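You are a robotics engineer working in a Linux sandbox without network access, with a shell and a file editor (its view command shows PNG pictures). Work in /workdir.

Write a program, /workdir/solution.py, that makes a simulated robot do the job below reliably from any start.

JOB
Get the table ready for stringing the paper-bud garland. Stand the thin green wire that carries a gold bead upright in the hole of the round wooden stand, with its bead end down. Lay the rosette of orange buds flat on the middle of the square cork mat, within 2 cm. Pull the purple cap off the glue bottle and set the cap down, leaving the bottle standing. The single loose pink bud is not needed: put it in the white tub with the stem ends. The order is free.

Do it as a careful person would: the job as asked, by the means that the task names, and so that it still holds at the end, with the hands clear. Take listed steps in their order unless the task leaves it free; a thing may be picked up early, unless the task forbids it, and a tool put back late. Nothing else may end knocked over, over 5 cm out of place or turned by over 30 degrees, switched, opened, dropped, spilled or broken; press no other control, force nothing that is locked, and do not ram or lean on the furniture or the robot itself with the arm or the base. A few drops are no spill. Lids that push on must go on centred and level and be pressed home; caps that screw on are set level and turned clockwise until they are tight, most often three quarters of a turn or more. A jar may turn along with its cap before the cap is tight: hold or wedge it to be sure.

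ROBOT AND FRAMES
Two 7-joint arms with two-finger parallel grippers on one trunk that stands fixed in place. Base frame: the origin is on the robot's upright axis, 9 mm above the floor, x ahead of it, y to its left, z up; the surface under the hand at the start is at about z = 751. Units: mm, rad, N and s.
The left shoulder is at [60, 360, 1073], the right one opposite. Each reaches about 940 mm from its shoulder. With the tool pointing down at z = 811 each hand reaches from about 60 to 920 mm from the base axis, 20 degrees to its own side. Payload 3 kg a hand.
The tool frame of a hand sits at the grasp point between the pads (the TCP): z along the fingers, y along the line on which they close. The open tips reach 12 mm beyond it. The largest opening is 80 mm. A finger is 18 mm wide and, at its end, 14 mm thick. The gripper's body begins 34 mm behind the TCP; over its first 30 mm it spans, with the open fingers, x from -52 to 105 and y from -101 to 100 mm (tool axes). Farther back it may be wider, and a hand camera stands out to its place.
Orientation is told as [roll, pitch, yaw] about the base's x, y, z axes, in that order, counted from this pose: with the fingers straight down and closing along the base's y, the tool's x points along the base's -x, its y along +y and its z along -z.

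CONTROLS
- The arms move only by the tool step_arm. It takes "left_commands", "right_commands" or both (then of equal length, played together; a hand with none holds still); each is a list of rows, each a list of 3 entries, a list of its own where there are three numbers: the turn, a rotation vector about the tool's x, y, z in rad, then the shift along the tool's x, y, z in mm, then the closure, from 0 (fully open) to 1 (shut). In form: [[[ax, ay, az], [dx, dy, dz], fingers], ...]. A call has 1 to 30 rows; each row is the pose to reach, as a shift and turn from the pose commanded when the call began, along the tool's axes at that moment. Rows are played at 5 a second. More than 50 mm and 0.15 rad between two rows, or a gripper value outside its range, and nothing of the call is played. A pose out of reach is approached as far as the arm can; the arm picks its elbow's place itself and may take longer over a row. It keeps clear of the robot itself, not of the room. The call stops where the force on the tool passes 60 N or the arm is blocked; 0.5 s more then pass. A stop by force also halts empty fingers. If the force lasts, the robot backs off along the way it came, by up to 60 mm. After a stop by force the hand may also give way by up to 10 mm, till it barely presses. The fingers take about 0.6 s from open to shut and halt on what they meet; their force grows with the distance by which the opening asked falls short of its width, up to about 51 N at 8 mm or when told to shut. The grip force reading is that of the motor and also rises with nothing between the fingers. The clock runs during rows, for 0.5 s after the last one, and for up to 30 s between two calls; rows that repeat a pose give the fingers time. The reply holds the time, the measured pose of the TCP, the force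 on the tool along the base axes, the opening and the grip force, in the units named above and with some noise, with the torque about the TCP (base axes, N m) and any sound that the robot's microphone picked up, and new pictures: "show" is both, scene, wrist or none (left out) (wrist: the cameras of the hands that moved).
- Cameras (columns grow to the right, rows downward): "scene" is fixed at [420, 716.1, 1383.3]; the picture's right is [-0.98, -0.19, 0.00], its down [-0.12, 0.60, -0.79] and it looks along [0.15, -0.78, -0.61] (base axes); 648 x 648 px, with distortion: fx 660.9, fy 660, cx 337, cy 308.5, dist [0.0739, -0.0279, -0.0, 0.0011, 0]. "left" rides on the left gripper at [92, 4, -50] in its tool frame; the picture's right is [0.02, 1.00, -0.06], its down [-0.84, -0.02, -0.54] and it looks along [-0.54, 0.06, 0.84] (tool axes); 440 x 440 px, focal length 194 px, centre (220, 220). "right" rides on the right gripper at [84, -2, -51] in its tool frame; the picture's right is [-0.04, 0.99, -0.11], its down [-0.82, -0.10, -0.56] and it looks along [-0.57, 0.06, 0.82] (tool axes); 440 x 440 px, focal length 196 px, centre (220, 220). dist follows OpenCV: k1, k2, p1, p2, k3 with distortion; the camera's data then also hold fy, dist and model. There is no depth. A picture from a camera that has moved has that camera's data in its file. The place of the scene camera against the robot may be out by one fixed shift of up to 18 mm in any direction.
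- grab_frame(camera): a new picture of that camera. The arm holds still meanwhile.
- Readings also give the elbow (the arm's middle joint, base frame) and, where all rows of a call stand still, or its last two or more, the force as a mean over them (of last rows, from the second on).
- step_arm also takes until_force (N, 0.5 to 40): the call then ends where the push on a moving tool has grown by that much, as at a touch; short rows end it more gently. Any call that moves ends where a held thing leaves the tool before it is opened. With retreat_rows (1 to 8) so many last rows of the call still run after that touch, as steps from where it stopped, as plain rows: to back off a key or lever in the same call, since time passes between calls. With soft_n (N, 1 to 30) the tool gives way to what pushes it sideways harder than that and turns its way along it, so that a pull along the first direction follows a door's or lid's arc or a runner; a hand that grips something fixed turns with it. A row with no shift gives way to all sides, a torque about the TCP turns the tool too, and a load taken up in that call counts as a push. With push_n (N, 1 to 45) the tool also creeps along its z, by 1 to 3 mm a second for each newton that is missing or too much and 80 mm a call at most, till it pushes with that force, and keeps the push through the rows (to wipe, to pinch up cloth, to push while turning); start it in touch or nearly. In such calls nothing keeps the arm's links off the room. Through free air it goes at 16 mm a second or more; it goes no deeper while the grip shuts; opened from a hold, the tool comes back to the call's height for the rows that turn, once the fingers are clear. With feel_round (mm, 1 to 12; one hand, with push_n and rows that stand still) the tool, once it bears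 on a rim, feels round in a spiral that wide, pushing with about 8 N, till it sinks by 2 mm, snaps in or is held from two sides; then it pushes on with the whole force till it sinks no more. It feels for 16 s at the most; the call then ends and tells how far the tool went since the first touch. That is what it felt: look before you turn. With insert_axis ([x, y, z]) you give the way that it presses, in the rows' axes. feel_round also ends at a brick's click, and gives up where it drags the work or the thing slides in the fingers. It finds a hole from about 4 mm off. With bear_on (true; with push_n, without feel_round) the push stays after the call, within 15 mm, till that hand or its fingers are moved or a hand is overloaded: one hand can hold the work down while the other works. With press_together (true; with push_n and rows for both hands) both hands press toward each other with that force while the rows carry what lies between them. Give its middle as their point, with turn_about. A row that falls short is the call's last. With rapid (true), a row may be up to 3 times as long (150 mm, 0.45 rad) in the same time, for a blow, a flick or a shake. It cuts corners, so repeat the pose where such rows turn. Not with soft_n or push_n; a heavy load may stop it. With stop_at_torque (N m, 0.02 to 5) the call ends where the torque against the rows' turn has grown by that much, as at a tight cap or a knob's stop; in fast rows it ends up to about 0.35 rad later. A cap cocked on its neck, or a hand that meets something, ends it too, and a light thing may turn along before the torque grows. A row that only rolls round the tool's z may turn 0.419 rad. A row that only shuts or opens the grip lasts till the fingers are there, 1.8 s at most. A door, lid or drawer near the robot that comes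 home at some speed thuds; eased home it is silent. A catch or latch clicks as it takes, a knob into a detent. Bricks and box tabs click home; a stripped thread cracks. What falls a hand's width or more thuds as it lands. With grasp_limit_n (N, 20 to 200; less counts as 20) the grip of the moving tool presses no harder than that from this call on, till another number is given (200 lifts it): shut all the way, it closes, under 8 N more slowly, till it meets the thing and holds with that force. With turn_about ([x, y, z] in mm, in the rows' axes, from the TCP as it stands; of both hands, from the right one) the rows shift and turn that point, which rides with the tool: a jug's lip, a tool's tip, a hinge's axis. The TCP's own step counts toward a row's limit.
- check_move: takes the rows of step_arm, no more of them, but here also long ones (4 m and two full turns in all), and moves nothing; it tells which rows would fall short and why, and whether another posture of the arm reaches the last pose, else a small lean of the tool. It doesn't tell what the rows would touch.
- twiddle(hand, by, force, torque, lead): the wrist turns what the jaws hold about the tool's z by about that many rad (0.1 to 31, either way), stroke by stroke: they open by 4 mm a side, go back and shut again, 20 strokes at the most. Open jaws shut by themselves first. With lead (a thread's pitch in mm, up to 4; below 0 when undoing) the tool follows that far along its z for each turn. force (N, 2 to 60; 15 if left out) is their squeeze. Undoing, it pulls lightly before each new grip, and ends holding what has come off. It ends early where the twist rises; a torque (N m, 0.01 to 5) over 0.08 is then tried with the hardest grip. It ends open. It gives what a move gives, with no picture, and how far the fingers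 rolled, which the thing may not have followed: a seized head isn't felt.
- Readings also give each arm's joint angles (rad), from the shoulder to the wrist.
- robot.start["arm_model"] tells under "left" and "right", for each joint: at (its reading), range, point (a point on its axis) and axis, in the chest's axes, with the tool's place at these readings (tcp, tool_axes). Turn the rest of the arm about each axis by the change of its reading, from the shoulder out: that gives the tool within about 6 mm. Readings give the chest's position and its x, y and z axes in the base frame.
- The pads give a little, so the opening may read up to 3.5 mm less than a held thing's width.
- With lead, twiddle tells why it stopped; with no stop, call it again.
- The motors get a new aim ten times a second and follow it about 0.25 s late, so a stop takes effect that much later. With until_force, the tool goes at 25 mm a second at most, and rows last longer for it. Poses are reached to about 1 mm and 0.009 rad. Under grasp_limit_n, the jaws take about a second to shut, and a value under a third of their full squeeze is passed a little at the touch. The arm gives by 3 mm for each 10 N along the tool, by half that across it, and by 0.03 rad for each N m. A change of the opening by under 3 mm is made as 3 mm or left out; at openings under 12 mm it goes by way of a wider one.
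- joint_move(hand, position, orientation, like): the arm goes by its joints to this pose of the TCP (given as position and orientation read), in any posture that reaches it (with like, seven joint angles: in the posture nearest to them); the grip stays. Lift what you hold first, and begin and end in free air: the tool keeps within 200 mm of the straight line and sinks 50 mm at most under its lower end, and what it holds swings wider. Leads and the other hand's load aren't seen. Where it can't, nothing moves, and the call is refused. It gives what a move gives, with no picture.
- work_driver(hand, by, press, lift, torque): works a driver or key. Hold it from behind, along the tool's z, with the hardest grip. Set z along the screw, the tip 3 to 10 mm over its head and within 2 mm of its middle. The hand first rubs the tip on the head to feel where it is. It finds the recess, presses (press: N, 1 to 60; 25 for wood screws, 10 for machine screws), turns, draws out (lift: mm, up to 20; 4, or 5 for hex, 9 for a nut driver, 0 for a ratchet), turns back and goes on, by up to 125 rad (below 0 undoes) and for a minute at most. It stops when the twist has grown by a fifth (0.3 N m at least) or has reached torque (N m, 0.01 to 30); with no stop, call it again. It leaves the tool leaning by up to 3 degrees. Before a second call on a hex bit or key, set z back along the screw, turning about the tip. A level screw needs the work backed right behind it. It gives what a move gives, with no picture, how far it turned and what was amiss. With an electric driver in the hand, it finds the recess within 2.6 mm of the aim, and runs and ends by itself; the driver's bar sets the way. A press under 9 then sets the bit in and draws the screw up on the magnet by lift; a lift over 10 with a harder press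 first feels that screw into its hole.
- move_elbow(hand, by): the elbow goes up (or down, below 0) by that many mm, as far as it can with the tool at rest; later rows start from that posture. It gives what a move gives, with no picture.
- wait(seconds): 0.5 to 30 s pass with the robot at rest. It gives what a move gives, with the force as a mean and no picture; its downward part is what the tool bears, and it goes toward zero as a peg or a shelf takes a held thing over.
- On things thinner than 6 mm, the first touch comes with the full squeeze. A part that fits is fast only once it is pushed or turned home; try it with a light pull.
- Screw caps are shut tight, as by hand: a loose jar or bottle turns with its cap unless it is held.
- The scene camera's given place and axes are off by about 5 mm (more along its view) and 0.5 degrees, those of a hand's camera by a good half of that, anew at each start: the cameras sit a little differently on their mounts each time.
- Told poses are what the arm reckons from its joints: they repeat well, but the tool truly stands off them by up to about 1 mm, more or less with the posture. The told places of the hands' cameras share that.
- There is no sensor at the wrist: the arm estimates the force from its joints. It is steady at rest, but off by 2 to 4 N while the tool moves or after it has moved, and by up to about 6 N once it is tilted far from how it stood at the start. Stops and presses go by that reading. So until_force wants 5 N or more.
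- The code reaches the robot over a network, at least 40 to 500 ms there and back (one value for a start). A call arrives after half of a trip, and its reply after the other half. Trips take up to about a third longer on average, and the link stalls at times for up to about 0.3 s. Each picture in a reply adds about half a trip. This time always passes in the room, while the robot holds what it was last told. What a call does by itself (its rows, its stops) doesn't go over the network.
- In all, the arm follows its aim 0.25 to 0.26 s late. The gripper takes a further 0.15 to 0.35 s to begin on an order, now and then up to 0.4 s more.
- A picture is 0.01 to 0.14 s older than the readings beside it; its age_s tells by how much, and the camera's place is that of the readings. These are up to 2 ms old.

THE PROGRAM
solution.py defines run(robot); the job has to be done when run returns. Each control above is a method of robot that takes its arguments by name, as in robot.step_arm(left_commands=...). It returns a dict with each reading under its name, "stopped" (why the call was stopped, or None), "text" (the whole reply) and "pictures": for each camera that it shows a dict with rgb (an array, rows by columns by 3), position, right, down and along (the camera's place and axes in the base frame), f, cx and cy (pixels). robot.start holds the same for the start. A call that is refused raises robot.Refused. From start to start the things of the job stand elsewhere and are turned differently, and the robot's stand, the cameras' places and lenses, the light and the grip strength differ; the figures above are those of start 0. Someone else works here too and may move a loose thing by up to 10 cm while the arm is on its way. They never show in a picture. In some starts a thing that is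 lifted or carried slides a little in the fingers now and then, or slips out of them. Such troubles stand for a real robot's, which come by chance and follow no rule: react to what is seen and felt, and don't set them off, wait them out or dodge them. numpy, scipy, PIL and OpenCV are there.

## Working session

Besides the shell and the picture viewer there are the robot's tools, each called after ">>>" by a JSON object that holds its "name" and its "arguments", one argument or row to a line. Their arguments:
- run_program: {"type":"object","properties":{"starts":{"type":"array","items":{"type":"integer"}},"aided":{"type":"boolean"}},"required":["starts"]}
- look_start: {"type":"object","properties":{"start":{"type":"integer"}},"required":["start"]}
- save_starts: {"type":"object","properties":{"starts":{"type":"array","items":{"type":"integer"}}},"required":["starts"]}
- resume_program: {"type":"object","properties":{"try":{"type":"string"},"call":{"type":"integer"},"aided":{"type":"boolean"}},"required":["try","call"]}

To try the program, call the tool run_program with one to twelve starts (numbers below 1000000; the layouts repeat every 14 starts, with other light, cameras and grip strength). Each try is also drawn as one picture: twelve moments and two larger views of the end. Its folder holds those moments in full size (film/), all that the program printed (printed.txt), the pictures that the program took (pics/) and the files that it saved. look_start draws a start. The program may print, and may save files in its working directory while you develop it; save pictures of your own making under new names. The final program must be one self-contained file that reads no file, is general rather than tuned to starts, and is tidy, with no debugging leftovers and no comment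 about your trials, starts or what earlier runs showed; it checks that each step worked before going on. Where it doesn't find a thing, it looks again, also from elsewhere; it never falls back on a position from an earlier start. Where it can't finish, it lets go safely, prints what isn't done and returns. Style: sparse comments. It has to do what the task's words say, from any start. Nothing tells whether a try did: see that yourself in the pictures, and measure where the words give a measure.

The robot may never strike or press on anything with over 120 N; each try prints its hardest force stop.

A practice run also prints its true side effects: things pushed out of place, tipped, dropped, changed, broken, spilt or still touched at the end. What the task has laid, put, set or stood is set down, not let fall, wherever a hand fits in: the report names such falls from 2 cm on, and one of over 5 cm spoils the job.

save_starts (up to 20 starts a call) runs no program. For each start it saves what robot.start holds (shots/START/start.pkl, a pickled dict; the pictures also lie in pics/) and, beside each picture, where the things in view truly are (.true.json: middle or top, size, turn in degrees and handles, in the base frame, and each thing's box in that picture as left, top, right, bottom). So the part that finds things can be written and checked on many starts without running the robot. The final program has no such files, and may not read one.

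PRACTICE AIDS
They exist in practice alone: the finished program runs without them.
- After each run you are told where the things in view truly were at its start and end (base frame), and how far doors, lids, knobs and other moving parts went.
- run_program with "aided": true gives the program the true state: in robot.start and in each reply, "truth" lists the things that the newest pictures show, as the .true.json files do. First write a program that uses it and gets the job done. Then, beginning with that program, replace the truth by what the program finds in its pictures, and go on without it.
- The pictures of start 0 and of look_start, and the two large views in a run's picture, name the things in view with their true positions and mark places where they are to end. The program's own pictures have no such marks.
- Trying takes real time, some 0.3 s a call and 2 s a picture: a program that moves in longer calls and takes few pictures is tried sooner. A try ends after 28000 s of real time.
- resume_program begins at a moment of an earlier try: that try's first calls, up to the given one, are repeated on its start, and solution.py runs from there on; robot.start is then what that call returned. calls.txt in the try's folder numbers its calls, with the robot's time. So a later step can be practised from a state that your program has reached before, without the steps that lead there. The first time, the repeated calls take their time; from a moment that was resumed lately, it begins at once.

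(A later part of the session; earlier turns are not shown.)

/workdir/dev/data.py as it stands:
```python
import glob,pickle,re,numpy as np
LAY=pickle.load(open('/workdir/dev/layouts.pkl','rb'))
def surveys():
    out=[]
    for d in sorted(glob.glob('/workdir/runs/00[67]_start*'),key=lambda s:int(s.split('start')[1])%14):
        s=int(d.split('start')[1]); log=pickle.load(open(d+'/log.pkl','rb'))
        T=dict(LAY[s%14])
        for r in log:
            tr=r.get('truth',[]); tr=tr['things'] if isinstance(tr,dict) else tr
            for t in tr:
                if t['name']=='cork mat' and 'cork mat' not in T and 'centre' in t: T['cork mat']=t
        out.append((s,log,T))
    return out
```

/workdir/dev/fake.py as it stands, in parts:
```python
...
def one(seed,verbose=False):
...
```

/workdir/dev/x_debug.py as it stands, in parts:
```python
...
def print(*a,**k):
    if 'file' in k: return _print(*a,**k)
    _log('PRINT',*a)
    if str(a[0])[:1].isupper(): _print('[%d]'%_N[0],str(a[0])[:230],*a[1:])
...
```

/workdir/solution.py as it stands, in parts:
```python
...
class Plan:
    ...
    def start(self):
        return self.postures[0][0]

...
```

>>> {"name": "run_program", "arguments": {
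  "starts": [186,211,212,213,214,215,216,217,218,219,220,221],
  "aided": false
}}

```text
start 186: the program ran to its end; ended at 436 s after 226 calls; force stops 0; side effects: none; picture: runs/068_start186/film.png
truly, at the start (base frame, mm): garland wire middle [486.0, 53.0, 770.0], turned -86.0 degrees; wire stand middle [915.0, 20.0, 780.0], turned -117.0 degrees; bud rosette middle [449.0, -54.0, 770.0], turned 6.0 degrees; cork mat top [690.0, -24.0, 772.0], turned -98.0 degrees; glue bottle middle [643.0, -230.0, 828.0], turned 83.0 degrees; dyed paper bud middle [601.0, 242.0, 769.0], turned -126.0 degrees; white tub middle [713.0, 152.0, 782.0], turned -90.0 degrees; glue cap middle [643.0, -230.0, 882.0], turned 83.0 degrees; awl middle [661.0, -370.0, 774.0], turned -88.0 degrees; cork mat middle [690.0, -24.0, 769.0], turned -95.0 degrees; bud rosette middle [860.0, -199.0, 774.0], turned -88.0 degrees; bud rosette middle [864.0, -265.0, 774.0], turned -71.0 degrees; steel tray middle [891.0, -230.0, 773.0], turned -88.0 degrees; bud rosette middle [920.0, -197.0, 774.0], turned -54.0 degrees; desk fan vanes middle [1010.0, -313.0, 957.0], turned to 0.0 degrees (shut 0.0, open 180.0); medium-stemmed paper bud middle [762.0, 303.0, 774.0], turned 62.0 degrees
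truly, at the end (base frame, mm): garland wire middle [906.0, 51.0, 841.0], turned 19.0 degrees; wire stand middle [907.0, 51.0, 780.0], turned -114.0 degrees; bud rosette middle [691.0, -24.0, 776.0], turned 6.0 degrees; cork mat top [690.0, -24.0, 772.0], turned -98.0 degrees; glue bottle middle [643.0, -230.0, 828.0], turned 83.0 degrees; dyed paper bud middle [702.0, 147.0, 770.0], turned -149.0 degrees; white tub middle [713.0, 152.0, 782.0], turned -90.0 degrees; steel dish middle [663.0, 506.0, 780.0], turned -88.0 degrees; awl middle [661.0, -370.0, 774.0], turned -88.0 degrees
truly, parts that move: desk fan vanes turns from 0 (shut) to 180 (open) degrees: 0 at the start, 0 to 0 on the way, 0 at the end; desk fan speed dial turns from 0 (shut) to 120 (open) degrees: 0 at the start, 0 to 0 on the way, 0 at the end
The table is ready.

start 211: the program ran to its end; ended at 419 s after 255 calls; force stops 0; side effects: none; picture: runs/068_start211/film.png
truly, at the start (base frame, mm): garland wire middle [426.0, 105.0, 768.0], turned -102.0 degrees; wire stand middle [857.0, 16.0, 778.0], turned -86.0 degrees; bud rosette middle [391.0, -43.0, 768.0], turned 36.0 degrees; cork mat top [612.0, 15.0, 770.0], turned -79.0 degrees; glue bottle middle [749.0, -305.0, 826.0], turned 161.0 degrees; dyed paper bud middle [427.0, 307.0, 767.0], turned -49.0 degrees; white tub middle [639.0, 212.0, 780.0], turned -80.0 degrees; glue cap middle [749.0, -305.0, 880.0], turned 161.0 degrees; awl middle [588.0, -311.0, 772.0], turned -89.0 degrees; medium-stemmed paper bud middle [699.0, 360.0, 772.0], turned 61.0 degrees; white card disc middle [716.0, 148.0, 764.0], turned -89.0 degrees; long-stemmed paper bud middle [719.0, 344.0, 772.0], turned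 -13.0 degrees; white card disc middle [720.0, 138.0, 765.0], turned -89.0 degrees; medium-stemmed paper bud middle [723.0, 351.0, 772.0], turned -33.0 degrees; short-stemmed paper bud middle [742.0, 307.0, 772.0], turned -107.0 degrees; white card disc middle [715.0, 103.0, 765.0], turned -48.0 degrees
truly, at the end (base frame, mm): garland wire middle [858.0, 17.0, 839.0], turned 51.0 degrees; wire stand middle [857.0, 16.0, 778.0], turned -86.0 degrees; bud rosette middle [612.0, 13.0, 774.0], turned 40.0 degrees; cork mat top [613.0, 16.0, 770.0], turned -79.0 degrees; glue bottle middle [750.0, -307.0, 826.0], turned 161.0 degrees; dyed paper bud middle [640.0, 204.0, 768.0], turned -81.0 degrees; white tub middle [638.0, 213.0, 780.0], turned -80.0 degrees; steel dish middle [604.0, 566.0, 779.0], turned -89.0 degrees; awl middle [588.0, -311.0, 772.0], turned -89.0 degrees; medium-stemmed paper bud middle [709.0, 433.0, 772.0], turned -39.0 degrees
truly, parts that move: desk fan vanes turns from 0 (shut) to 180 (open) degrees: 0 at the start, 0 to 0 on the way, 0 at the end; thread drawer slides from 0 (shut) to 300 (open) mm: 0 at the start, 0 to 0 on the way, 0 at the end; desk fan speed dial turns from 0 (shut) to 120 (open) degrees: 0 at the start, 0 to 0 on the way, 0 at the end
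The table is ready.

start 212: the program did not end by itself; ended at 272 s after 170 calls; force stops 0; side effects: none; picture: runs/068_start212/film.png
truly, at the start (base frame, mm): garland wire middle [465.0, 61.0, 771.0], turned -105.0 degrees; wire stand middle [912.0, -39.0, 780.0], turned 3.0 degrees; bud rosette middle [372.0, -15.0, 771.0], turned 68.0 degrees; cork mat top [672.0, -60.0, 772.0], turned -114.0 degrees; glue bottle middle [717.0, -255.0, 828.0], turned -129.0 degrees; dyed paper bud middle [598.0, 367.0, 769.0], turned 126.0 degrees; white tub middle [729.0, 119.0, 782.0], turned -86.0 degrees; glue cap middle [717.0, -255.0, 882.0], turned -129.0 degrees; awl middle [639.0, -398.0, 774.0], turned -148.0 degrees; medium-stemmed paper bud middle [767.0, 271.0, 774.0], turned 55.0 degrees; bud rosette middle [804.0, -303.0, 775.0], turned -77.0 degrees; long-stemmed paper bud middle [785.0, 253.0, 774.0], turned -19.0 degrees; desk fan vanes middle [944.0, -368.0, 957.0], turned to 0.0 degrees (shut 0.0, open 180.0); bud rosette middle [808.0, -238.0, 775.0], turned -94.0 degrees; medium-stemmed paper bud middle [789.0, 260.0, 774.0], turned -39.0 degrees; cork mat middle [672.0, -60.0, 769.0], turned -111.0 degrees
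truly, at the end (base frame, mm): garland wire middle [465.0, 61.0, 771.0], turned -105.0 degrees; wire stand middle [912.0, -39.0, 780.0], turned 3.0 degrees; bud rosette middle [673.0, -60.0, 777.0], turned 37.0 degrees; cork mat top [672.0, -60.0, 772.0], turned -114.0 degrees; glue bottle middle [599.0, -180.0, 828.0], turned -130.0 degrees; dyed paper bud middle [723.0, 130.0, 770.0], turned 124.0 degrees; white tub middle [729.0, 118.0, 782.0], turned -86.0 degrees; glue cap middle [579.0, -277.0, 778.0], turned -148.0 degrees; awl middle [640.0, -399.0, 774.0], turned -149.0 degrees; steel dish middle [691.0, 485.0, 779.0], turned -94.0 degrees
truly, parts that move: desk fan vanes turns from 0 (shut) to 180 (open) degrees: 0 at the start, 0 to 0 on the way, 0 at the end; thread drawer slides from 0 (shut) to 300 (open) mm: 0 at the start, 0 to 0 on the way, 0 at the end; paper drawer slides from 0 (shut) to 300 (open) mm: 57.4 at the start, 57.4 to 57.4 on the way, 57.4 at the end; desk fan speed dial turns from 0 (shut) to 120 (open) degrees: 0 at the start, 0 to 0 on the way, 0 at the end

start 213: the program ran to its end; ended at 362 s after 183 calls; force stops 0; side effects: none; picture: runs/068_start213/film.png
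truly, at the start (base frame, mm): garland wire middle [456.0, 92.0, 769.0], turned -104.0 degrees; wire stand middle [825.0, -27.0, 779.0], turned 11.0 degrees; bud rosette middle [592.0, -114.0, 769.0], turned 45.0 degrees; cork mat top [670.0, 22.0, 771.0], turned -95.0 degrees; glue bottle middle [672.0, -166.0, 827.0], turned -162.0 degrees; dyed paper bud middle [496.0, 396.0, 767.0], turned 109.0 degrees; white tub middle [699.0, 212.0, 781.0], turned -82.0 degrees; glue cap middle [672.0, -166.0, 880.0], turned -162.0 degrees; awl middle [661.0, -308.0, 772.0], turned -85.0 degrees; cork mat middle [670.0, 22.0, 768.0], turned -92.0 degrees; medium-stemmed paper bud middle [725.0, 370.0, 772.0], turned 65.0 degrees; long-stemmed paper bud middle [746.0, 355.0, 772.0], turned -9.0 degrees; medium-stemmed paper bud middle [749.0, 362.0, 772.0], turned -29.0 degrees
truly, at the end (base frame, mm): garland wire middle [826.0, -27.0, 839.0], turned 36.0 degrees; wire stand middle [826.0, -27.0, 779.0], turned 11.0 degrees; bud rosette middle [670.0, 21.0, 775.0], turned 73.0 degrees; cork mat top [670.0, 22.0, 771.0], turned -95.0 degrees; glue bottle middle [673.0, -166.0, 827.0], turned -162.0 degrees; dyed paper bud middle [693.0, 221.0, 768.0], turned 127.0 degrees; white tub middle [699.0, 212.0, 781.0], turned -82.0 degrees; steel dish middle [615.0, 568.0, 777.0], turned -85.0 degrees
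truly, parts that move: desk fan vanes turns from 0 (shut) to 180 (open) degrees: 0 at the start, 0 to 0 on the way, 0 at the end; desk fan speed dial turns from 0 (shut) to 120 (open) degrees: 0 at the start, 0 to 0 on the way, 0 at the end
The table is ready.

start 214: the program ran to its end; ended at 480 s after 229 calls; force stops 0; side effects: none; picture: runs/068_start214/film.png
truly, at the start (base frame, mm): garland wire middle [486.0, 53.0, 770.0], turned -86.0 degrees; wire stand middle [915.0, 20.0, 780.0], turned -117.0 degrees; bud rosette middle [449.0, -54.0, 770.0], turned 6.0 degrees; cork mat top [690.0, -24.0, 772.0], turned -98.0 degrees; glue bottle middle [643.0, -230.0, 828.0], turned 83.0 degrees; dyed paper bud middle [601.0, 242.0, 769.0], turned -126.0 degrees; white tub middle [713.0, 152.0, 782.0], turned -90.0 degrees; glue cap middle [643.0, -230.0, 882.0], turned 83.0 degrees; awl middle [661.0, -370.0, 774.0], turned -88.0 degrees; medium-stemmed paper bud middle [762.0, 303.0, 774.0], turned 62.0 degrees; long-stemmed paper bud middle [782.0, 287.0, 774.0], turned -12.0 degrees; medium-stemmed paper bud middle [786.0, 294.0, 774.0], turned -32.0 degrees; cork mat middle [690.0, -24.0, 769.0], turned -95.0 degrees; short-stemmed paper bud middle [806.0, 250.0, 774.0], turned -106.0 degrees; white card disc middle [740.0, 59.0, 767.0], turned -71.0 degrees; white card disc middle [782.0, 90.0, 767.0], turned -88.0 degrees
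truly, at the end (base frame, mm): garland wire middle [907.0, 50.0, 841.0], turned 33.0 degrees; wire stand middle [907.0, 49.0, 780.0], turned -114.0 degrees; bud rosette middle [690.0, -25.0, 776.0], turned 7.0 degrees; cork mat top [691.0, -24.0, 772.0], turned -98.0 degrees; glue bottle middle [645.0, -229.0, 828.0], turned 83.0 degrees; dyed paper bud middle [701.0, 146.0, 770.0], turned -146.0 degrees; white tub middle [713.0, 152.0, 782.0], turned -90.0 degrees; steel dish middle [663.0, 506.0, 780.0], turned -88.0 degrees; awl middle [661.0, -370.0, 774.0], turned -88.0 degrees
truly, parts that move: desk fan vanes turns from 0 (shut) to 180 (open) degrees: 0 at the start, 0 to 0 on the way, 0 at the end; thread drawer slides from 0 (shut) to 300 (open) mm: 0 at the start, 0 to 0 on the way, 0 at the end; desk fan speed dial turns from 0 (shut) to 120 (open) degrees: 0 at the start, 0 to 0 on the way, 0 at the end
The table is ready.

start 215: the program ran to its end; ended at 372 s after 214 calls; force stops 0; side effects: none; picture: runs/068_start215/film.png
truly, at the start (base frame, mm): garland wire middle [403.0, 131.0, 772.0], turned -84.0 degrees; wire stand middle [585.0, -78.0, 782.0], turned -19.0 degrees; bud rosette middle [356.0, 35.0, 772.0], turned 160.0 degrees; cork mat top [617.0, 85.0, 774.0], turned -73.0 degrees; glue bottle middle [493.0, -19.0, 830.0], turned -78.0 degrees; dyed paper bud middle [522.0, 290.0, 770.0], turned -30.0 degrees; white tub middle [649.0, 270.0, 784.0], turned -87.0 degrees; glue cap middle [493.0, -19.0, 884.0], turned -78.0 degrees; awl middle [550.0, -246.0, 775.0], turned -88.0 degrees; bud rosette middle [791.0, -75.0, 776.0], turned -84.0 degrees; bud rosette middle [798.0, -141.0, 776.0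], turned -67.0 degrees; steel tray middle [824.0, -105.0, 775.0], turned -84.0 degrees; desk fan vanes middle [948.0, -179.0, 959.0], turned to 0.0 degrees (shut 0.0, open 180.0); cork mat middle [617.0, 85.0, 771.0], turned -70.0 degrees; bud rosette middle [850.0, -70.0, 776.0], turned -50.0 degrees; desk fan speed dial middle [940.0, -174.0, 815.0], turned to 0.0 degrees (shut 0.0, open 120.0)
truly, at the end (base frame, mm): garland wire middle [586.0, -77.0, 843.0], turned -170.0 degrees; wire stand middle [586.0, -77.0, 782.0], turned -19.0 degrees; bud rosette middle [616.0, 86.0, 778.0], turned 124.0 degrees; cork mat top [617.0, 85.0, 774.0], turned -73.0 degrees; glue bottle middle [493.0, -20.0, 830.0], turned -83.0 degrees; dyed paper bud middle [658.0, 277.0, 772.0], turned 34.0 degrees; white tub middle [649.0, 270.0, 784.0], turned -87.0 degrees; steel dish middle [558.0, 610.0, 781.0], turned -24.0 degrees; medium-stemmed paper bud middle [665.0, 511.0, 776.0], turned -15.0 degrees; long-stemmed paper bud middle [662.0, 539.0, 776.0], turned -136.0 degrees; long-stemmed paper bud middle [664.0, 534.0, 776.0], turned -149.0 degrees; medium-stemmed paper bud middle [681.0, 489.0, 776.0], turned -44.0 degrees; medium-stemmed paper bud middle [683.0, 508.0, 775.0], turned -32.0 degrees; medium-stemmed paper bud middle [683.0, 532.0, 782.0], turned -94.0 degrees; long-stemmed paper bud middle [678.0, 554.0, 775.0], turned -84.0 degrees; medium-stemmed paper bud middle [690.0, 512.0, 775.0], turned -36.0 degrees
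truly, parts that move: desk fan vanes turns from 0 (shut) to 180 (open) degrees: 0 at the start, 0 to 0 on the way, 0 at the end; desk fan speed dial turns from 0 (shut) to 120 (open) degrees: 0 at the start, 0 to 0 on the way, 0 at the end; thread drawer slides from 0 (shut) to 300 (open) mm: 36.1 at the start, 36.1 to 36.1 on the way, 36.1 at the end
Could not lay the rosette on the mat: the jaws closed too far.
The table is ready.

start 216: the program ran to its end; ended at 593 s after 332 calls; force stops 0; side effects: none; picture: runs/068_start216/film.png
truly, at the start (base frame, mm): garland wire middle [397.0, 49.0, 759.0], turned -74.0 degrees; wire stand middle [686.0, -168.0, 769.0], turned -90.0 degrees; bud rosette middle [448.0, -36.0, 759.0], turned -100.0 degrees; cork mat top [620.0, -48.0, 761.0], turned -107.0 degrees; glue bottle middle [704.0, -327.0, 817.0], turned -87.0 degrees; dyed paper bud middle [526.0, 229.0, 757.0], turned -129.0 degrees; white tub middle [651.0, 140.0, 771.0], turned -83.0 degrees; glue cap middle [704.0, -327.0, 870.0], turned -87.0 degrees; awl middle [644.0, -368.0, 762.0], turned -92.0 degrees; medium-stemmed paper bud middle [687.0, 300.0, 762.0], turned 61.0 degrees; long-stemmed paper bud middle [707.0, 284.0, 762.0], turned -13.0 degrees; printed card disc middle [730.0, 103.0, 755.0], turned -76.0 degrees; white card disc middle [702.0, 46.0, 755.0], turned -123.0 degrees; short-stemmed paper bud middle [731.0, 247.0, 763.0], turned -107.0 degrees; medium-stemmed paper bud middle [711.0, 291.0, 762.0], turned -33.0 degrees; white card disc middle [709.0, 32.0, 755.0], turned -116.0 degrees
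truly, at the end (base frame, mm): garland wire middle [685.0, -168.0, 829.0], turned -6.0 degrees; wire stand middle [685.0, -168.0, 769.0], turned -90.0 degrees; bud rosette middle [620.0, -50.0, 765.0], turned -105.0 degrees; cork mat top [620.0, -48.0, 761.0], turned -107.0 degrees; glue bottle middle [704.0, -329.0, 817.0], turned -87.0 degrees; dyed paper bud middle [639.0, 132.0, 758.0], turned -144.0 degrees; white tub middle [651.0, 140.0, 771.0], turned -83.0 degrees; steel dish middle [589.0, 504.0, 769.0], turned -88.0 degrees; printed card strip middle [609.0, 655.0, 755.0], turned -84.0 degrees; glue cap middle [460.0, -222.0, 767.0], turned -86.0 degrees; awl middle [643.0, -368.0, 762.0], turned -91.0 degrees; printed card strip middle [610.0, 710.0, 755.0], turned -91.0 degrees; punch button middle [734.0, 584.0, 799.0], slid to -0.0 (shut 0.0, open 8.0)
truly, parts that move: desk fan vanes turns from 0 (shut) to 180 (open) degrees: 0 at the start, 0 to 0 on the way, 0 at the end; punch button slides from 0 (shut) to 8 (open) mm: -0 at the start, -0 to -0 on the way, -0 at the end; desk fan speed dial turns from 0 (shut) to 120 (open) degrees: 0 at the start, 0 to 0 on the way, 0 at the end
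Could not put the bottle back: the bottle slid in the fingers.
The table is ready.

start 217: the program ran to its end; ended at 298 s after 181 calls; force stops 0; side effects: none; picture: runs/068_start217/film.png
truly, at the start (base frame, mm): garland wire middle [348.0, -32.0, 770.0], turned -99.0 degrees; wire stand middle [793.0, -48.0, 780.0], turned 8.0 degrees; bud rosette middle [403.0, -100.0, 770.0], turned -151.0 degrees; cork mat top [561.0, -119.0, 772.0], turned -74.0 degrees; glue bottle middle [470.0, -207.0, 828.0], turned 87.0 degrees; dyed paper bud middle [451.0, 142.0, 768.0], turned -69.0 degrees; white tub middle [574.0, 59.0, 782.0], turned -66.0 degrees; glue cap middle [470.0, -207.0, 881.0], turned 87.0 degrees; awl middle [472.0, -431.0, 773.0], turned -35.0 degrees; medium-stemmed paper bud middle [626.0, 264.0, 774.0], turned 10.0 degrees; medium-stemmed paper bud middle [650.0, 250.0, 774.0], turned -19.0 degrees; long-stemmed paper bud middle [611.0, 287.0, 774.0], turned -111.0 degrees; long-stemmed paper bud middle [615.0, 284.0, 774.0], turned -124.0 degrees; medium-stemmed paper bud middle [634.0, 290.0, 780.0], turned -69.0 degrees; medium-stemmed paper bud middle [643.0, 269.0, 773.0], turned -7.0 degrees; bud rosette middle [732.0, -336.0, 774.0], turned -69.0 degrees
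truly, at the end (base frame, mm): garland wire middle [793.0, -48.0, 840.0], turned 42.0 degrees; wire stand middle [793.0, -48.0, 780.0], turned 8.0 degrees; bud rosette middle [558.0, -120.0, 776.0], turned -146.0 degrees; cork mat top [561.0, -119.0, 772.0], turned -74.0 degrees; glue bottle middle [470.0, -208.0, 828.0], turned 87.0 degrees; dyed paper bud middle [573.0, 47.0, 770.0], turned -102.0 degrees; white tub middle [574.0, 60.0, 782.0], turned -66.0 degrees; awl middle [472.0, -431.0, 773.0], turned -35.0 degrees; steel dish middle [496.0, 417.0, 779.0], turned -58.0 degrees; glue cap middle [520.0, -301.0, 778.0], turned 93.0 degrees; disc punch middle [657.0, 514.0, 786.0], turned -86.0 degrees; medium-stemmed paper bud middle [626.0, 353.0, 774.0], turned -109.0 degrees; medium-stemmed paper bud middle [629.0, 348.0, 773.0], turned -125.0 degrees; medium-stemmed paper bud middle [642.0, 352.0, 778.0], turned 30.0 degrees; long-stemmed paper bud middle [614.0, 324.0, 775.0], turned -159.0 degrees; medium-stemmed paper bud middle [652.0, 361.0, 773.0], turned -8.0 degrees
truly, parts that move: desk fan vanes turns from 0 (shut) to 180 (open) degrees: 0 at the start, 0 to 0 on the way, 0 at the end; thread drawer slides from 0 (shut) to 300 (open) mm: 28 at the start, 28 to 28 on the way, 28 at the end; punch button slides from 0 (shut) to 8 (open) mm: -0 at the start, -0 to -0 on the way, -0 at the end
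The table is ready.

start 218: the program ran to its end; ended at 410 s after 209 calls; force stops 0; side effects: none; picture: runs/068_start218/film.png
truly, at the start (base frame, mm): garland wire middle [353.0, 48.0, 770.0], turned -102.0 degrees; wire stand middle [892.0, 59.0, 780.0], turned -121.0 degrees; bud rosette middle [381.0, 126.0, 770.0], turned -54.0 degrees; cork mat top [573.0, -63.0, 772.0], turned -111.0 degrees; glue bottle middle [562.0, -259.0, 828.0], turned 0.0 degrees; dyed paper bud middle [409.0, 233.0, 768.0], turned -37.0 degrees; white tub middle [627.0, 129.0, 782.0], turned -92.0 degrees; glue cap middle [562.0, -259.0, 881.0], turned 0.0 degrees; cork mat middle [573.0, -63.0, 769.0], turned -108.0 degrees; short-stemmed paper bud middle [649.0, 281.0, 774.0], turned -148.0 degrees; short-stemmed paper bud middle [663.0, 264.0, 774.0], turned 113.0 degrees; short-stemmed paper bud middle [668.0, 271.0, 773.0], turned -59.0 degrees; short-stemmed paper bud middle [680.0, 253.0, 775.0], turned -47.0 degrees; short-stemmed paper bud middle [685.0, 246.0, 774.0], turned 83.0 degrees; long-stemmed paper bud middle [656.0, 325.0, 773.0], turned -54.0 degrees; short-stemmed paper bud middle [690.0, 266.0, 774.0], turned -125.0 degrees
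truly, at the end (base frame, mm): garland wire middle [892.0, 59.0, 840.0], turned 54.0 degrees; wire stand middle [892.0, 58.0, 780.0], turned -122.0 degrees; bud rosette middle [574.0, -62.0, 776.0], turned -35.0 degrees; cork mat top [574.0, -63.0, 772.0], turned -111.0 degrees; glue bottle middle [562.0, -259.0, 828.0], turned 0.0 degrees; dyed paper bud middle [633.0, 118.0, 771.0], turned -62.0 degrees; white tub middle [627.0, 128.0, 782.0], turned -92.0 degrees; awl middle [496.0, -387.0, 773.0], turned -93.0 degrees; steel dish middle [583.0, 485.0, 779.0], turned -93.0 degrees; glue cap middle [601.0, -341.0, 778.0], turned 0.0 degrees; medium-stemmed paper bud middle [651.0, 350.0, 773.0], turned 20.0 degrees; long-stemmed paper bud middle [656.0, 325.0, 773.0], turned -54.0 degrees; punch button middle [734.0, 552.0, 810.0], slid to -0.0 (shut 0.0, open 8.0); medium-stemmed paper bud middle [663.0, 328.0, 773.0], turned -74.0 degrees
truly, parts that move: desk fan vanes turns from 0 (shut) to 180 (open) degrees: 0 at the start, 0 to 0 on the way, 0 at the end; punch button slides from 0 (shut) to 8 (open) mm: -0 at the start, -0 to -0 on the way, -0 at the end; desk fan speed dial turns from 0 (shut) to 120 (open) degrees: 0 at the start, 0 to 0 on the way, 0 at the end
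Could not lay the rosette on the mat: the jaws closed too far.
The table is ready.

start 219: the program ran to its end; ended at 488 s after 255 calls; force stops 0; side effects: none; picture: runs/068_start219/film.png
truly, at the start (base frame, mm): garland wire middle [455.0, 17.0, 764.0], turned -107.0 degrees; wire stand middle [604.0, -267.0, 774.0], turned -1.0 degrees; bud rosette middle [420.0, -132.0, 764.0], turned -96.0 degrees; cork mat top [630.0, -95.0, 766.0], turned -99.0 degrees; glue bottle middle [520.0, -74.0, 822.0], turned 98.0 degrees; dyed paper bud middle [553.0, 313.0, 763.0], turned 89.0 degrees; white tub middle [675.0, 89.0, 776.0], turned -70.0 degrees; glue cap middle [520.0, -74.0, 876.0], turned 98.0 degrees; awl middle [562.0, -418.0, 767.0], turned -95.0 degrees; desk fan vanes middle [916.0, -408.0, 951.0], turned to 0.0 degrees (shut 0.0, open 180.0); bud rosette middle [777.0, -340.0, 768.0], turned -78.0 degrees; bud rosette middle [782.0, -274.0, 768.0], turned -95.0 degrees; medium-stemmed paper bud middle [751.0, 235.0, 768.0], turned 54.0 degrees; long-stemmed paper bud middle [769.0, 217.0, 767.0], turned -20.0 degrees; steel tray middle [809.0, -310.0, 767.0], turned -95.0 degrees; medium-stemmed paper bud middle [773.0, 223.0, 768.0], turned -40.0 degrees
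truly, at the end (base frame, mm): garland wire middle [609.0, -270.0, 835.0], turned 72.0 degrees; wire stand middle [608.0, -270.0, 774.0], turned -1.0 degrees; bud rosette middle [632.0, -94.0, 770.0], turned 110.0 degrees; cork mat top [630.0, -95.0, 766.0], turned -99.0 degrees; glue bottle middle [521.0, -75.0, 822.0], turned 98.0 degrees; dyed paper bud middle [685.0, 92.0, 764.0], turned 21.0 degrees; white tub middle [675.0, 89.0, 776.0], turned -70.0 degrees; awl middle [562.0, -418.0, 767.0], turned -95.0 degrees; steel dish middle [680.0, 451.0, 773.0], turned -95.0 degrees
truly, parts that move: desk fan vanes turns from 0 (shut) to 180 (open) degrees: 0 at the start, 0 to 0 on the way, 0 at the end
The table is ready.

start 220: the program ran to its end; ended at 290 s after 173 calls; force stops 0; side effects: none; picture: runs/068_start220/film.png
truly, at the start (base frame, mm): garland wire middle [479.0, 90.0, 772.0], turned -83.0 degrees; wire stand middle [938.0, 143.0, 782.0], turned 125.0 degrees; bud rosette middle [586.0, 7.0, 772.0], turned 89.0 degrees; cork mat top [687.0, 11.0, 774.0], turned -99.0 degrees; glue bottle middle [612.0, -124.0, 830.0], turned -11.0 degrees; dyed paper bud middle [568.0, 226.0, 771.0], turned 120.0 degrees; white tub middle [709.0, 190.0, 784.0], turned -74.0 degrees; glue cap middle [612.0, -124.0, 884.0], turned -11.0 degrees; medium-stemmed paper bud middle [735.0, 359.0, 776.0], turned 64.0 degrees; medium-stemmed paper bud middle [748.0, 405.0, 776.0], turned -66.0 degrees; medium-stemmed paper bud middle [742.0, 431.0, 776.0], turned -36.0 degrees; medium-stemmed paper bud middle [757.0, 422.0, 775.0], turned -53.0 degrees; medium-stemmed paper bud middle [764.0, 423.0, 775.0], turned -58.0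 degrees; stem end middle [724.0, 196.0, 770.0], turned 8.0 degrees; awl middle [657.0, -317.0, 775.0], turned -86.0 degrees; medium-stemmed paper bud middle [766.0, 444.0, 782.0], turned -116.0 degrees
truly, at the end (base frame, mm): garland wire middle [940.0, 142.0, 843.0], turned 59.0 degrees; wire stand middle [939.0, 142.0, 782.0], turned 125.0 degrees; bud rosette middle [688.0, 13.0, 778.0], turned 7.0 degrees; cork mat top [687.0, 11.0, 774.0], turned -99.0 degrees; glue bottle middle [612.0, -124.0, 830.0], turned -11.0 degrees; dyed paper bud middle [701.0, 181.0, 772.0], turned -134.0 degrees; white tub middle [708.0, 190.0, 784.0], turned -74.0 degrees; steel dish middle [630.0, 559.0, 782.0], turned -86.0 degrees
truly, parts that move: desk fan vanes turns from 0 (shut) to 180 (open) degrees: 0 at the start, 0 to 0 on the way, 0 at the end
The table is ready.

start 221: the program ran to its end; ended at 342 s after 176 calls; force stops 0; side effects: none; picture: runs/068_start221/film.png
truly, at the start (base frame, mm): garland wire middle [387.0, 82.0, 764.0], turned -100.0 degrees; wire stand middle [843.0, -60.0, 774.0], turned -76.0 degrees; bud rosette middle [397.0, -120.0, 764.0], turned 109.0 degrees; cork mat top [594.0, 10.0, 766.0], turned -88.0 degrees; glue bottle middle [600.0, -110.0, 822.0], turned -12.0 degrees; dyed paper bud middle [541.0, 341.0, 763.0], turned 50.0 degrees; white tub middle [626.0, 215.0, 776.0], turned -88.0 degrees; glue cap middle [600.0, -110.0, 876.0], turned -12.0 degrees; desk fan vanes middle [905.0, -287.0, 951.0], turned to 0.0 degrees (shut 0.0, open 180.0); awl middle [554.0, -329.0, 768.0], turned -90.0 degrees; bud rosette middle [760.0, -232.0, 768.0], turned -73.0 degrees; bud rosette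 middle [760.0, -166.0, 768.0], turned -90.0 degrees; steel tray middle [790.0, -199.0, 767.0], turned -90.0 degrees; medium-stemmed paper bud middle [684.0, 339.0, 768.0], turned 59.0 degrees; bud rosette middle [820.0, -167.0, 768.0], turned -56.0 degrees; long-stemmed paper bud middle [703.0, 322.0, 768.0], turned -15.0 degrees
truly, at the end (base frame, mm): garland wire middle [843.0, -59.0, 835.0], turned 46.0 degrees; wire stand middle [843.0, -59.0, 774.0], turned -76.0 degrees; bud rosette middle [595.0, 8.0, 770.0], turned 166.0 degrees; cork mat top [594.0, 10.0, 766.0], turned -88.0 degrees; glue bottle middle [599.0, -110.0, 822.0], turned -12.0 degrees; dyed paper bud middle [635.0, 222.0, 764.0], turned 33.0 degrees; white tub middle [626.0, 215.0, 776.0], turned -88.0 degrees; steel dish middle [594.0, 547.0, 774.0], turned -90.0 degrees; awl middle [554.0, -329.0, 768.0], turned -90.0 degrees; medium-stemmed paper bud middle [696.0, 411.0, 768.0], turned -41.0 degrees
truly, parts that move: desk fan vanes turns from 0 (shut) to 180 (open) degrees: 0 at the start, 0 to 0 on the way, 0 at the end
The table is ready.
```

```bash
cd /workdir && ls -la runs/068_start212 runs/068_start212/film | head -50; cat runs/068_start212/printed.txt; tail -25 runs/068_start212/calls.txt | cut -c1-260; ls -la --time-style=full-iso runs/068_start212/pics | tail -6; free -m
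```

```text
runs/068_start212:
total 1296
drwxr-xr-x   4 agent agent    4096 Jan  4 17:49 .
drwxr-xr-x 248 agent agent   12288 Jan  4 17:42 ..
-rw-r--r--   1 agent agent    3553 Jan  1  1970 calls.txt
drwxr-xr-x   2 agent agent    4096 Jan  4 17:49 film
-rw-r--r--   1 agent agent 1193859 Jan  1  1970 film.png
drwxr-xr-x   2 agent agent    4096 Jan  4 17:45 pics
-rw-r--r--   1 agent agent       0 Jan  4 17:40 printed.txt
-rw-r--r--   1 agent agent  101118 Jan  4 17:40 solution.py

runs/068_start212/film:
total 2492
drwxr-xr-x 2 agent agent   4096 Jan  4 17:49 .
drwxr-xr-x 4 agent agent   4096 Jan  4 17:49 ..
-rw-r--r-- 1 agent agent 212469 Jan  1  1970 00_0s.png
-rw-r--r-- 1 agent agent 206004 Jan  1  1970 01_25s.png
-rw-r--r-- 1 agent agent 213704 Jan  1  1970 02_45s.png
-rw-r--r-- 1 agent agent 212430 Jan  1  1970 03_63s.png
-rw-r--r-- 1 agent agent 205588 Jan  1  1970 04_82s.png
-rw-r--r-- 1 agent agent 209394 Jan  1  1970 05_100s.png
-rw-r--r-- 1 agent agent 204552 Jan  1  1970 06_117s.png
-rw-r--r-- 1 agent agent 205441 Jan  1  1970 07_141s.png
-rw-r--r-- 1 agent agent 206930 Jan  1  1970 08_169s.png
-rw-r--r-- 1 agent agent 212576 Jan  1  1970 09_200s.png
-rw-r--r-- 1 agent agent 220669 Jan  1  1970 10_237s.png
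-rw-r--r-- 1 agent agent 210317 Jan  1  1970 11_272s.png
146 230.7 s step_arm
147 233.1 s step_arm
148 234.5 s step_arm
149 236.2 s step_arm
150 237.4 s joint_move
151 239.0 s joint_move
152 241.4 s joint_move
153 242.8 s joint_move
154 243.9 s joint_move
155 245.2 s step_arm
156 251.1 s step_arm
157 253.4 s step_arm
158 254.8 s step_arm
159 256.5 s step_arm
160 258.2 s step_arm
161 259.4 s joint_move
162 261.2 s joint_move
163 263.1 s joint_move
164 265.6 s step_arm
165 265.8 s grab_frame
166 266.0 s grab_frame
167 268.0 s step_arm
168 268.1 s grab_frame
169 268.3 s grab_frame
170 271.5 s step_arm
-rw-r--r-- 1 agent agent    197 1970-01-01 00:00:00.000000000 +0000 197_right.json
-rw-r--r-- 1 agent agent 287105 1970-01-01 00:00:00.000000000 +0000 197_right.png
-rw-r--r-- 1 agent agent    195 1970-01-01 00:00:00.000000000 +0000 199_left.json
-rw-r--r-- 1 agent agent 326258 1970-01-01 00:00:00.000000000 +0000 199_left.png
-rw-r--r-- 1 agent agent    198 1970-01-01 00:00:00.000000000 +0000 200_right.json
-rw-r--r-- 1 agent agent 308713 1970-01-01 00:00:00.000000000 +0000 200_right.png
               total        used        free      shared  buff/cache   available
Mem:            3984         345        3582          13         279        3639
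Swap:              0           0           0
```

View /workdir/runs/068_start212/film.png

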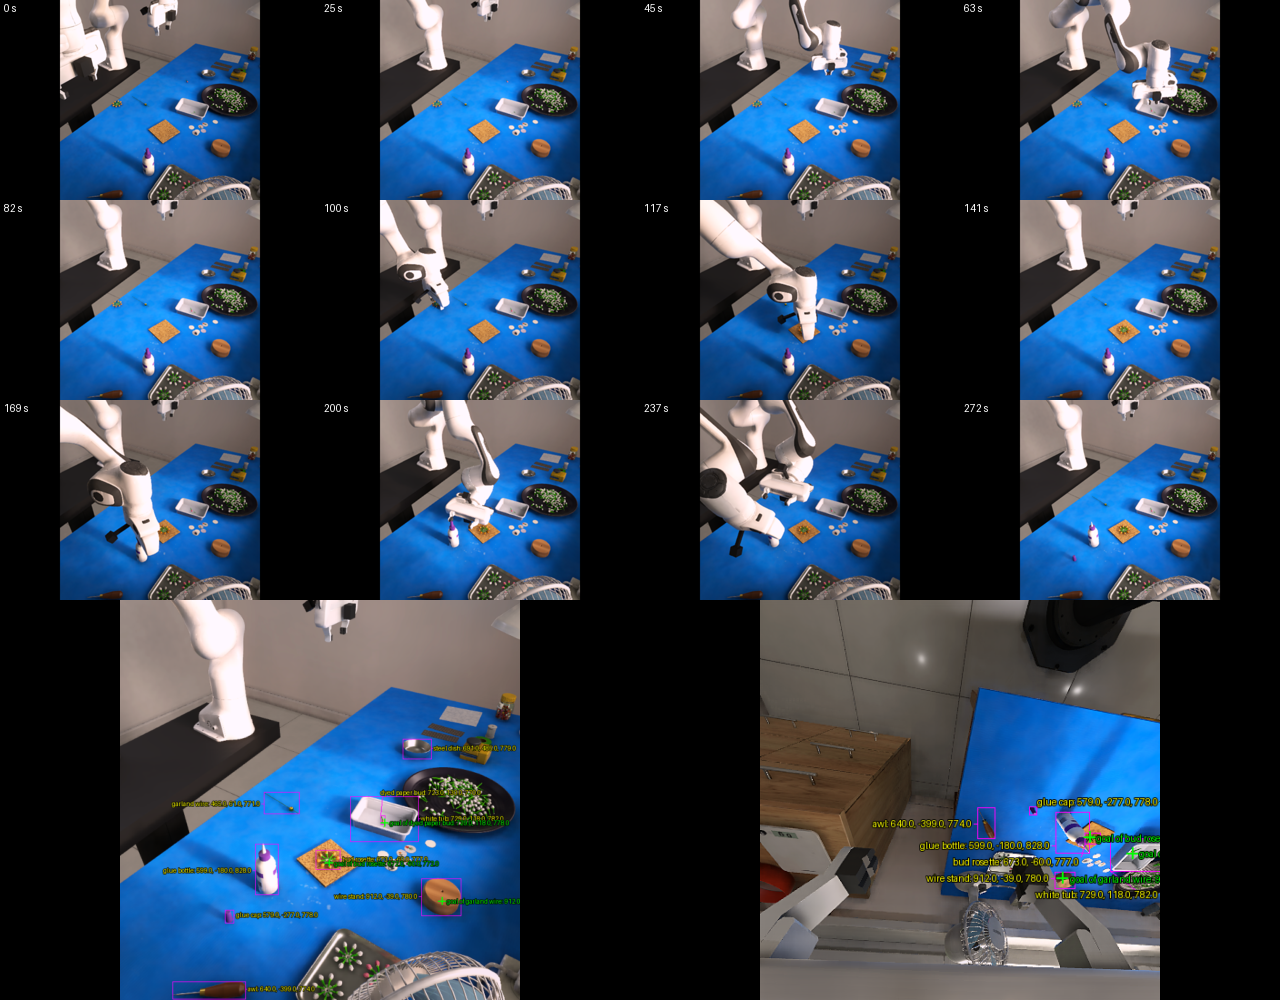

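```bash
cd /workdir && cat dev/load.py | head -80; cat > dev/mem1.py <<'EOF'
import resource,sys
def rss(): return resource.getrusage(resource.RUSAGE_SELF).ru_maxrss//1024
sys.path.insert(0,'/workdir')
import solution
print('import',rss())
EOF
python dev/mem1.py; cat > dev/mem2.py <<'EOF'
"""peak of the planning, by function"""
import sys,tracemalloc; sys.argv=['x']+sys.argv[1:]
sys.path.insert(0,'/workdir/dev')
from fake import *
peaks={}
def wrap(owner,name):
    f=getattr(owner,name)
    def g(*a,**k):
        base=tracemalloc.get_traced_memory()[0]; tracemalloc.reset_peak()
        r=f(*a,**k); key=name+'<'+sys._getframe(1).f_code.co_name
        peaks[key]=max(peaks.get(key,0),(tracemalloc.get_traced_memory()[1]-base)>>20); return r
    setattr(owner,name,g)
wrap(sol,'choose'); wrap(sol,'way_round'); wrap(Scene,'obstacles')
tracemalloc.start()
for s in sys.argv[1:]: one(int(s))
print(sorted(peaks.items(),key=lambda kv:-kv[1]))
EOF
timeout 550 python dev/mem2.py 2
```

```text
import sys,glob,types; sys.path.insert(0,'/workdir/dev')
from data import *
def build():
    return ''.join(open(f).read() for f in sorted(glob.glob('/workdir/dev/src/*.py')))
_m=types.ModuleType('sol'); sys.modules['sol']=_m
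exec(compile(build(),'/workdir/solution.py','exec'),_m.__dict__)
globals().update({k:v for k,v in _m.__dict__.items() if not k.startswith('__')})
sol=_m
import json,os
np.set_printoptions(precision=2,suppress=True,linewidth=170)
def picture(path):
    d=json.load(open(path[:-4]+'.json')); d['rgb']=cv2.imread(path)[...,::-1].copy(); return d
def view_of(path,mounts=None):
    side='left' if 'left' in os.path.basename(path) else 'right'
    v=View(picture(path),side,None,np.zeros(6) if mounts is None else np.array(mounts[side]),np.ones(3)); v.name=os.path.basename(path)[:-4]; return v
def run_dir(tag): return sorted(glob.glob('/workdir/runs/'+tag))[0]
def views_of(tag,mounts=None):
    return [view_of(f,mounts) for f in sorted(glob.glob(run_dir(tag)+'/pics/*.png')) if 'scene' not in f and '/000_' not in f]
def crop(v,p,r,size=200):
    q=v.project(np.array(p,float)) if len(p)==3 else p
    return cv2.resize(cv2.getRectSubPix(v.rgb.astype(np.uint8),(2*r,2*r),(float(q[0]),float(q[1]))),(size,size),interpolation=cv2.INTER_CUBIC)
def sheet(ims,cols,out='a'):
    ims=list(ims)
    while len(ims)%cols: ims.append(ims[0]*0)
    cv2.imwrite('/workdir/view/%s.png'%out,np.vstack([np.hstack(ims[k:k+cols]) for k in range(0,len(ims),cols)])[...,::-1].astype(np.uint8))
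import pickle as _pk
class Run:
    """pictures of a traced run, by call number"""
    def __init__(s,tag):
        s.dir=run_dir(tag); s.state=_pk.load(open(s.dir+'/state.pkl','rb'))
        files=sorted(f for f in glob.glob(s.dir+'/pics/*.png') if '/000_' not in f)
        s.files=dict(zip(sorted(s.state),files))
    def view(s,n):
        v=view_of(s.files[n],s.state[n]['mounts']); v.hand=s.pose(n,v.side); v.recolour(s.state[n].get('tints',{}).get(v.side,np.ones(3))); return v
    def pose(s,n,side):
        r=s.state[n]['readings']
        return Pose(np.array(r[side+'_position']),Rotation.from_euler('xyz',r[side+'_orientation']).as_matrix()@FINGERS_DOWN)
    def things(s,n): return {k:Thing(**{a.replace('lying','fallen'):b for a,b in v.items()}) for k,v in s.state[n]['things'].items()}
import 94
2 OK 42s 216 calls 65 hops {'stand': 22, 'bottle': 1}
[('choose<uncapping_plan', 45), ('choose<<genexpr>', 28), ('choose<rest_plan', 23), ('way_round<travel', 6), ('choose<taking_plan', 4), ('obstacles<taking_plan', 3), ('obstacles<laying_plan', 3), ('obstacles<travel', 3), ('obstacles<pick', 3), ('obstacles<uncapping_plan', 3), ('obstacles<bottle_spots', 3), ('obstacles<carrying_plan', 3), ('obstacles<carry_bottle', 3), ('obstacles<cap_rest_plan', 3), ('obstacles<rest_plan', 3), ('obstacles<drawing_plan', 3), ('choose<drawing_plan', 3), ('obstacles<plan', 3), ('obstacles<return_bottle', 3), ('choose<laying_plan', 2), ('choose<plan', 2)]
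```

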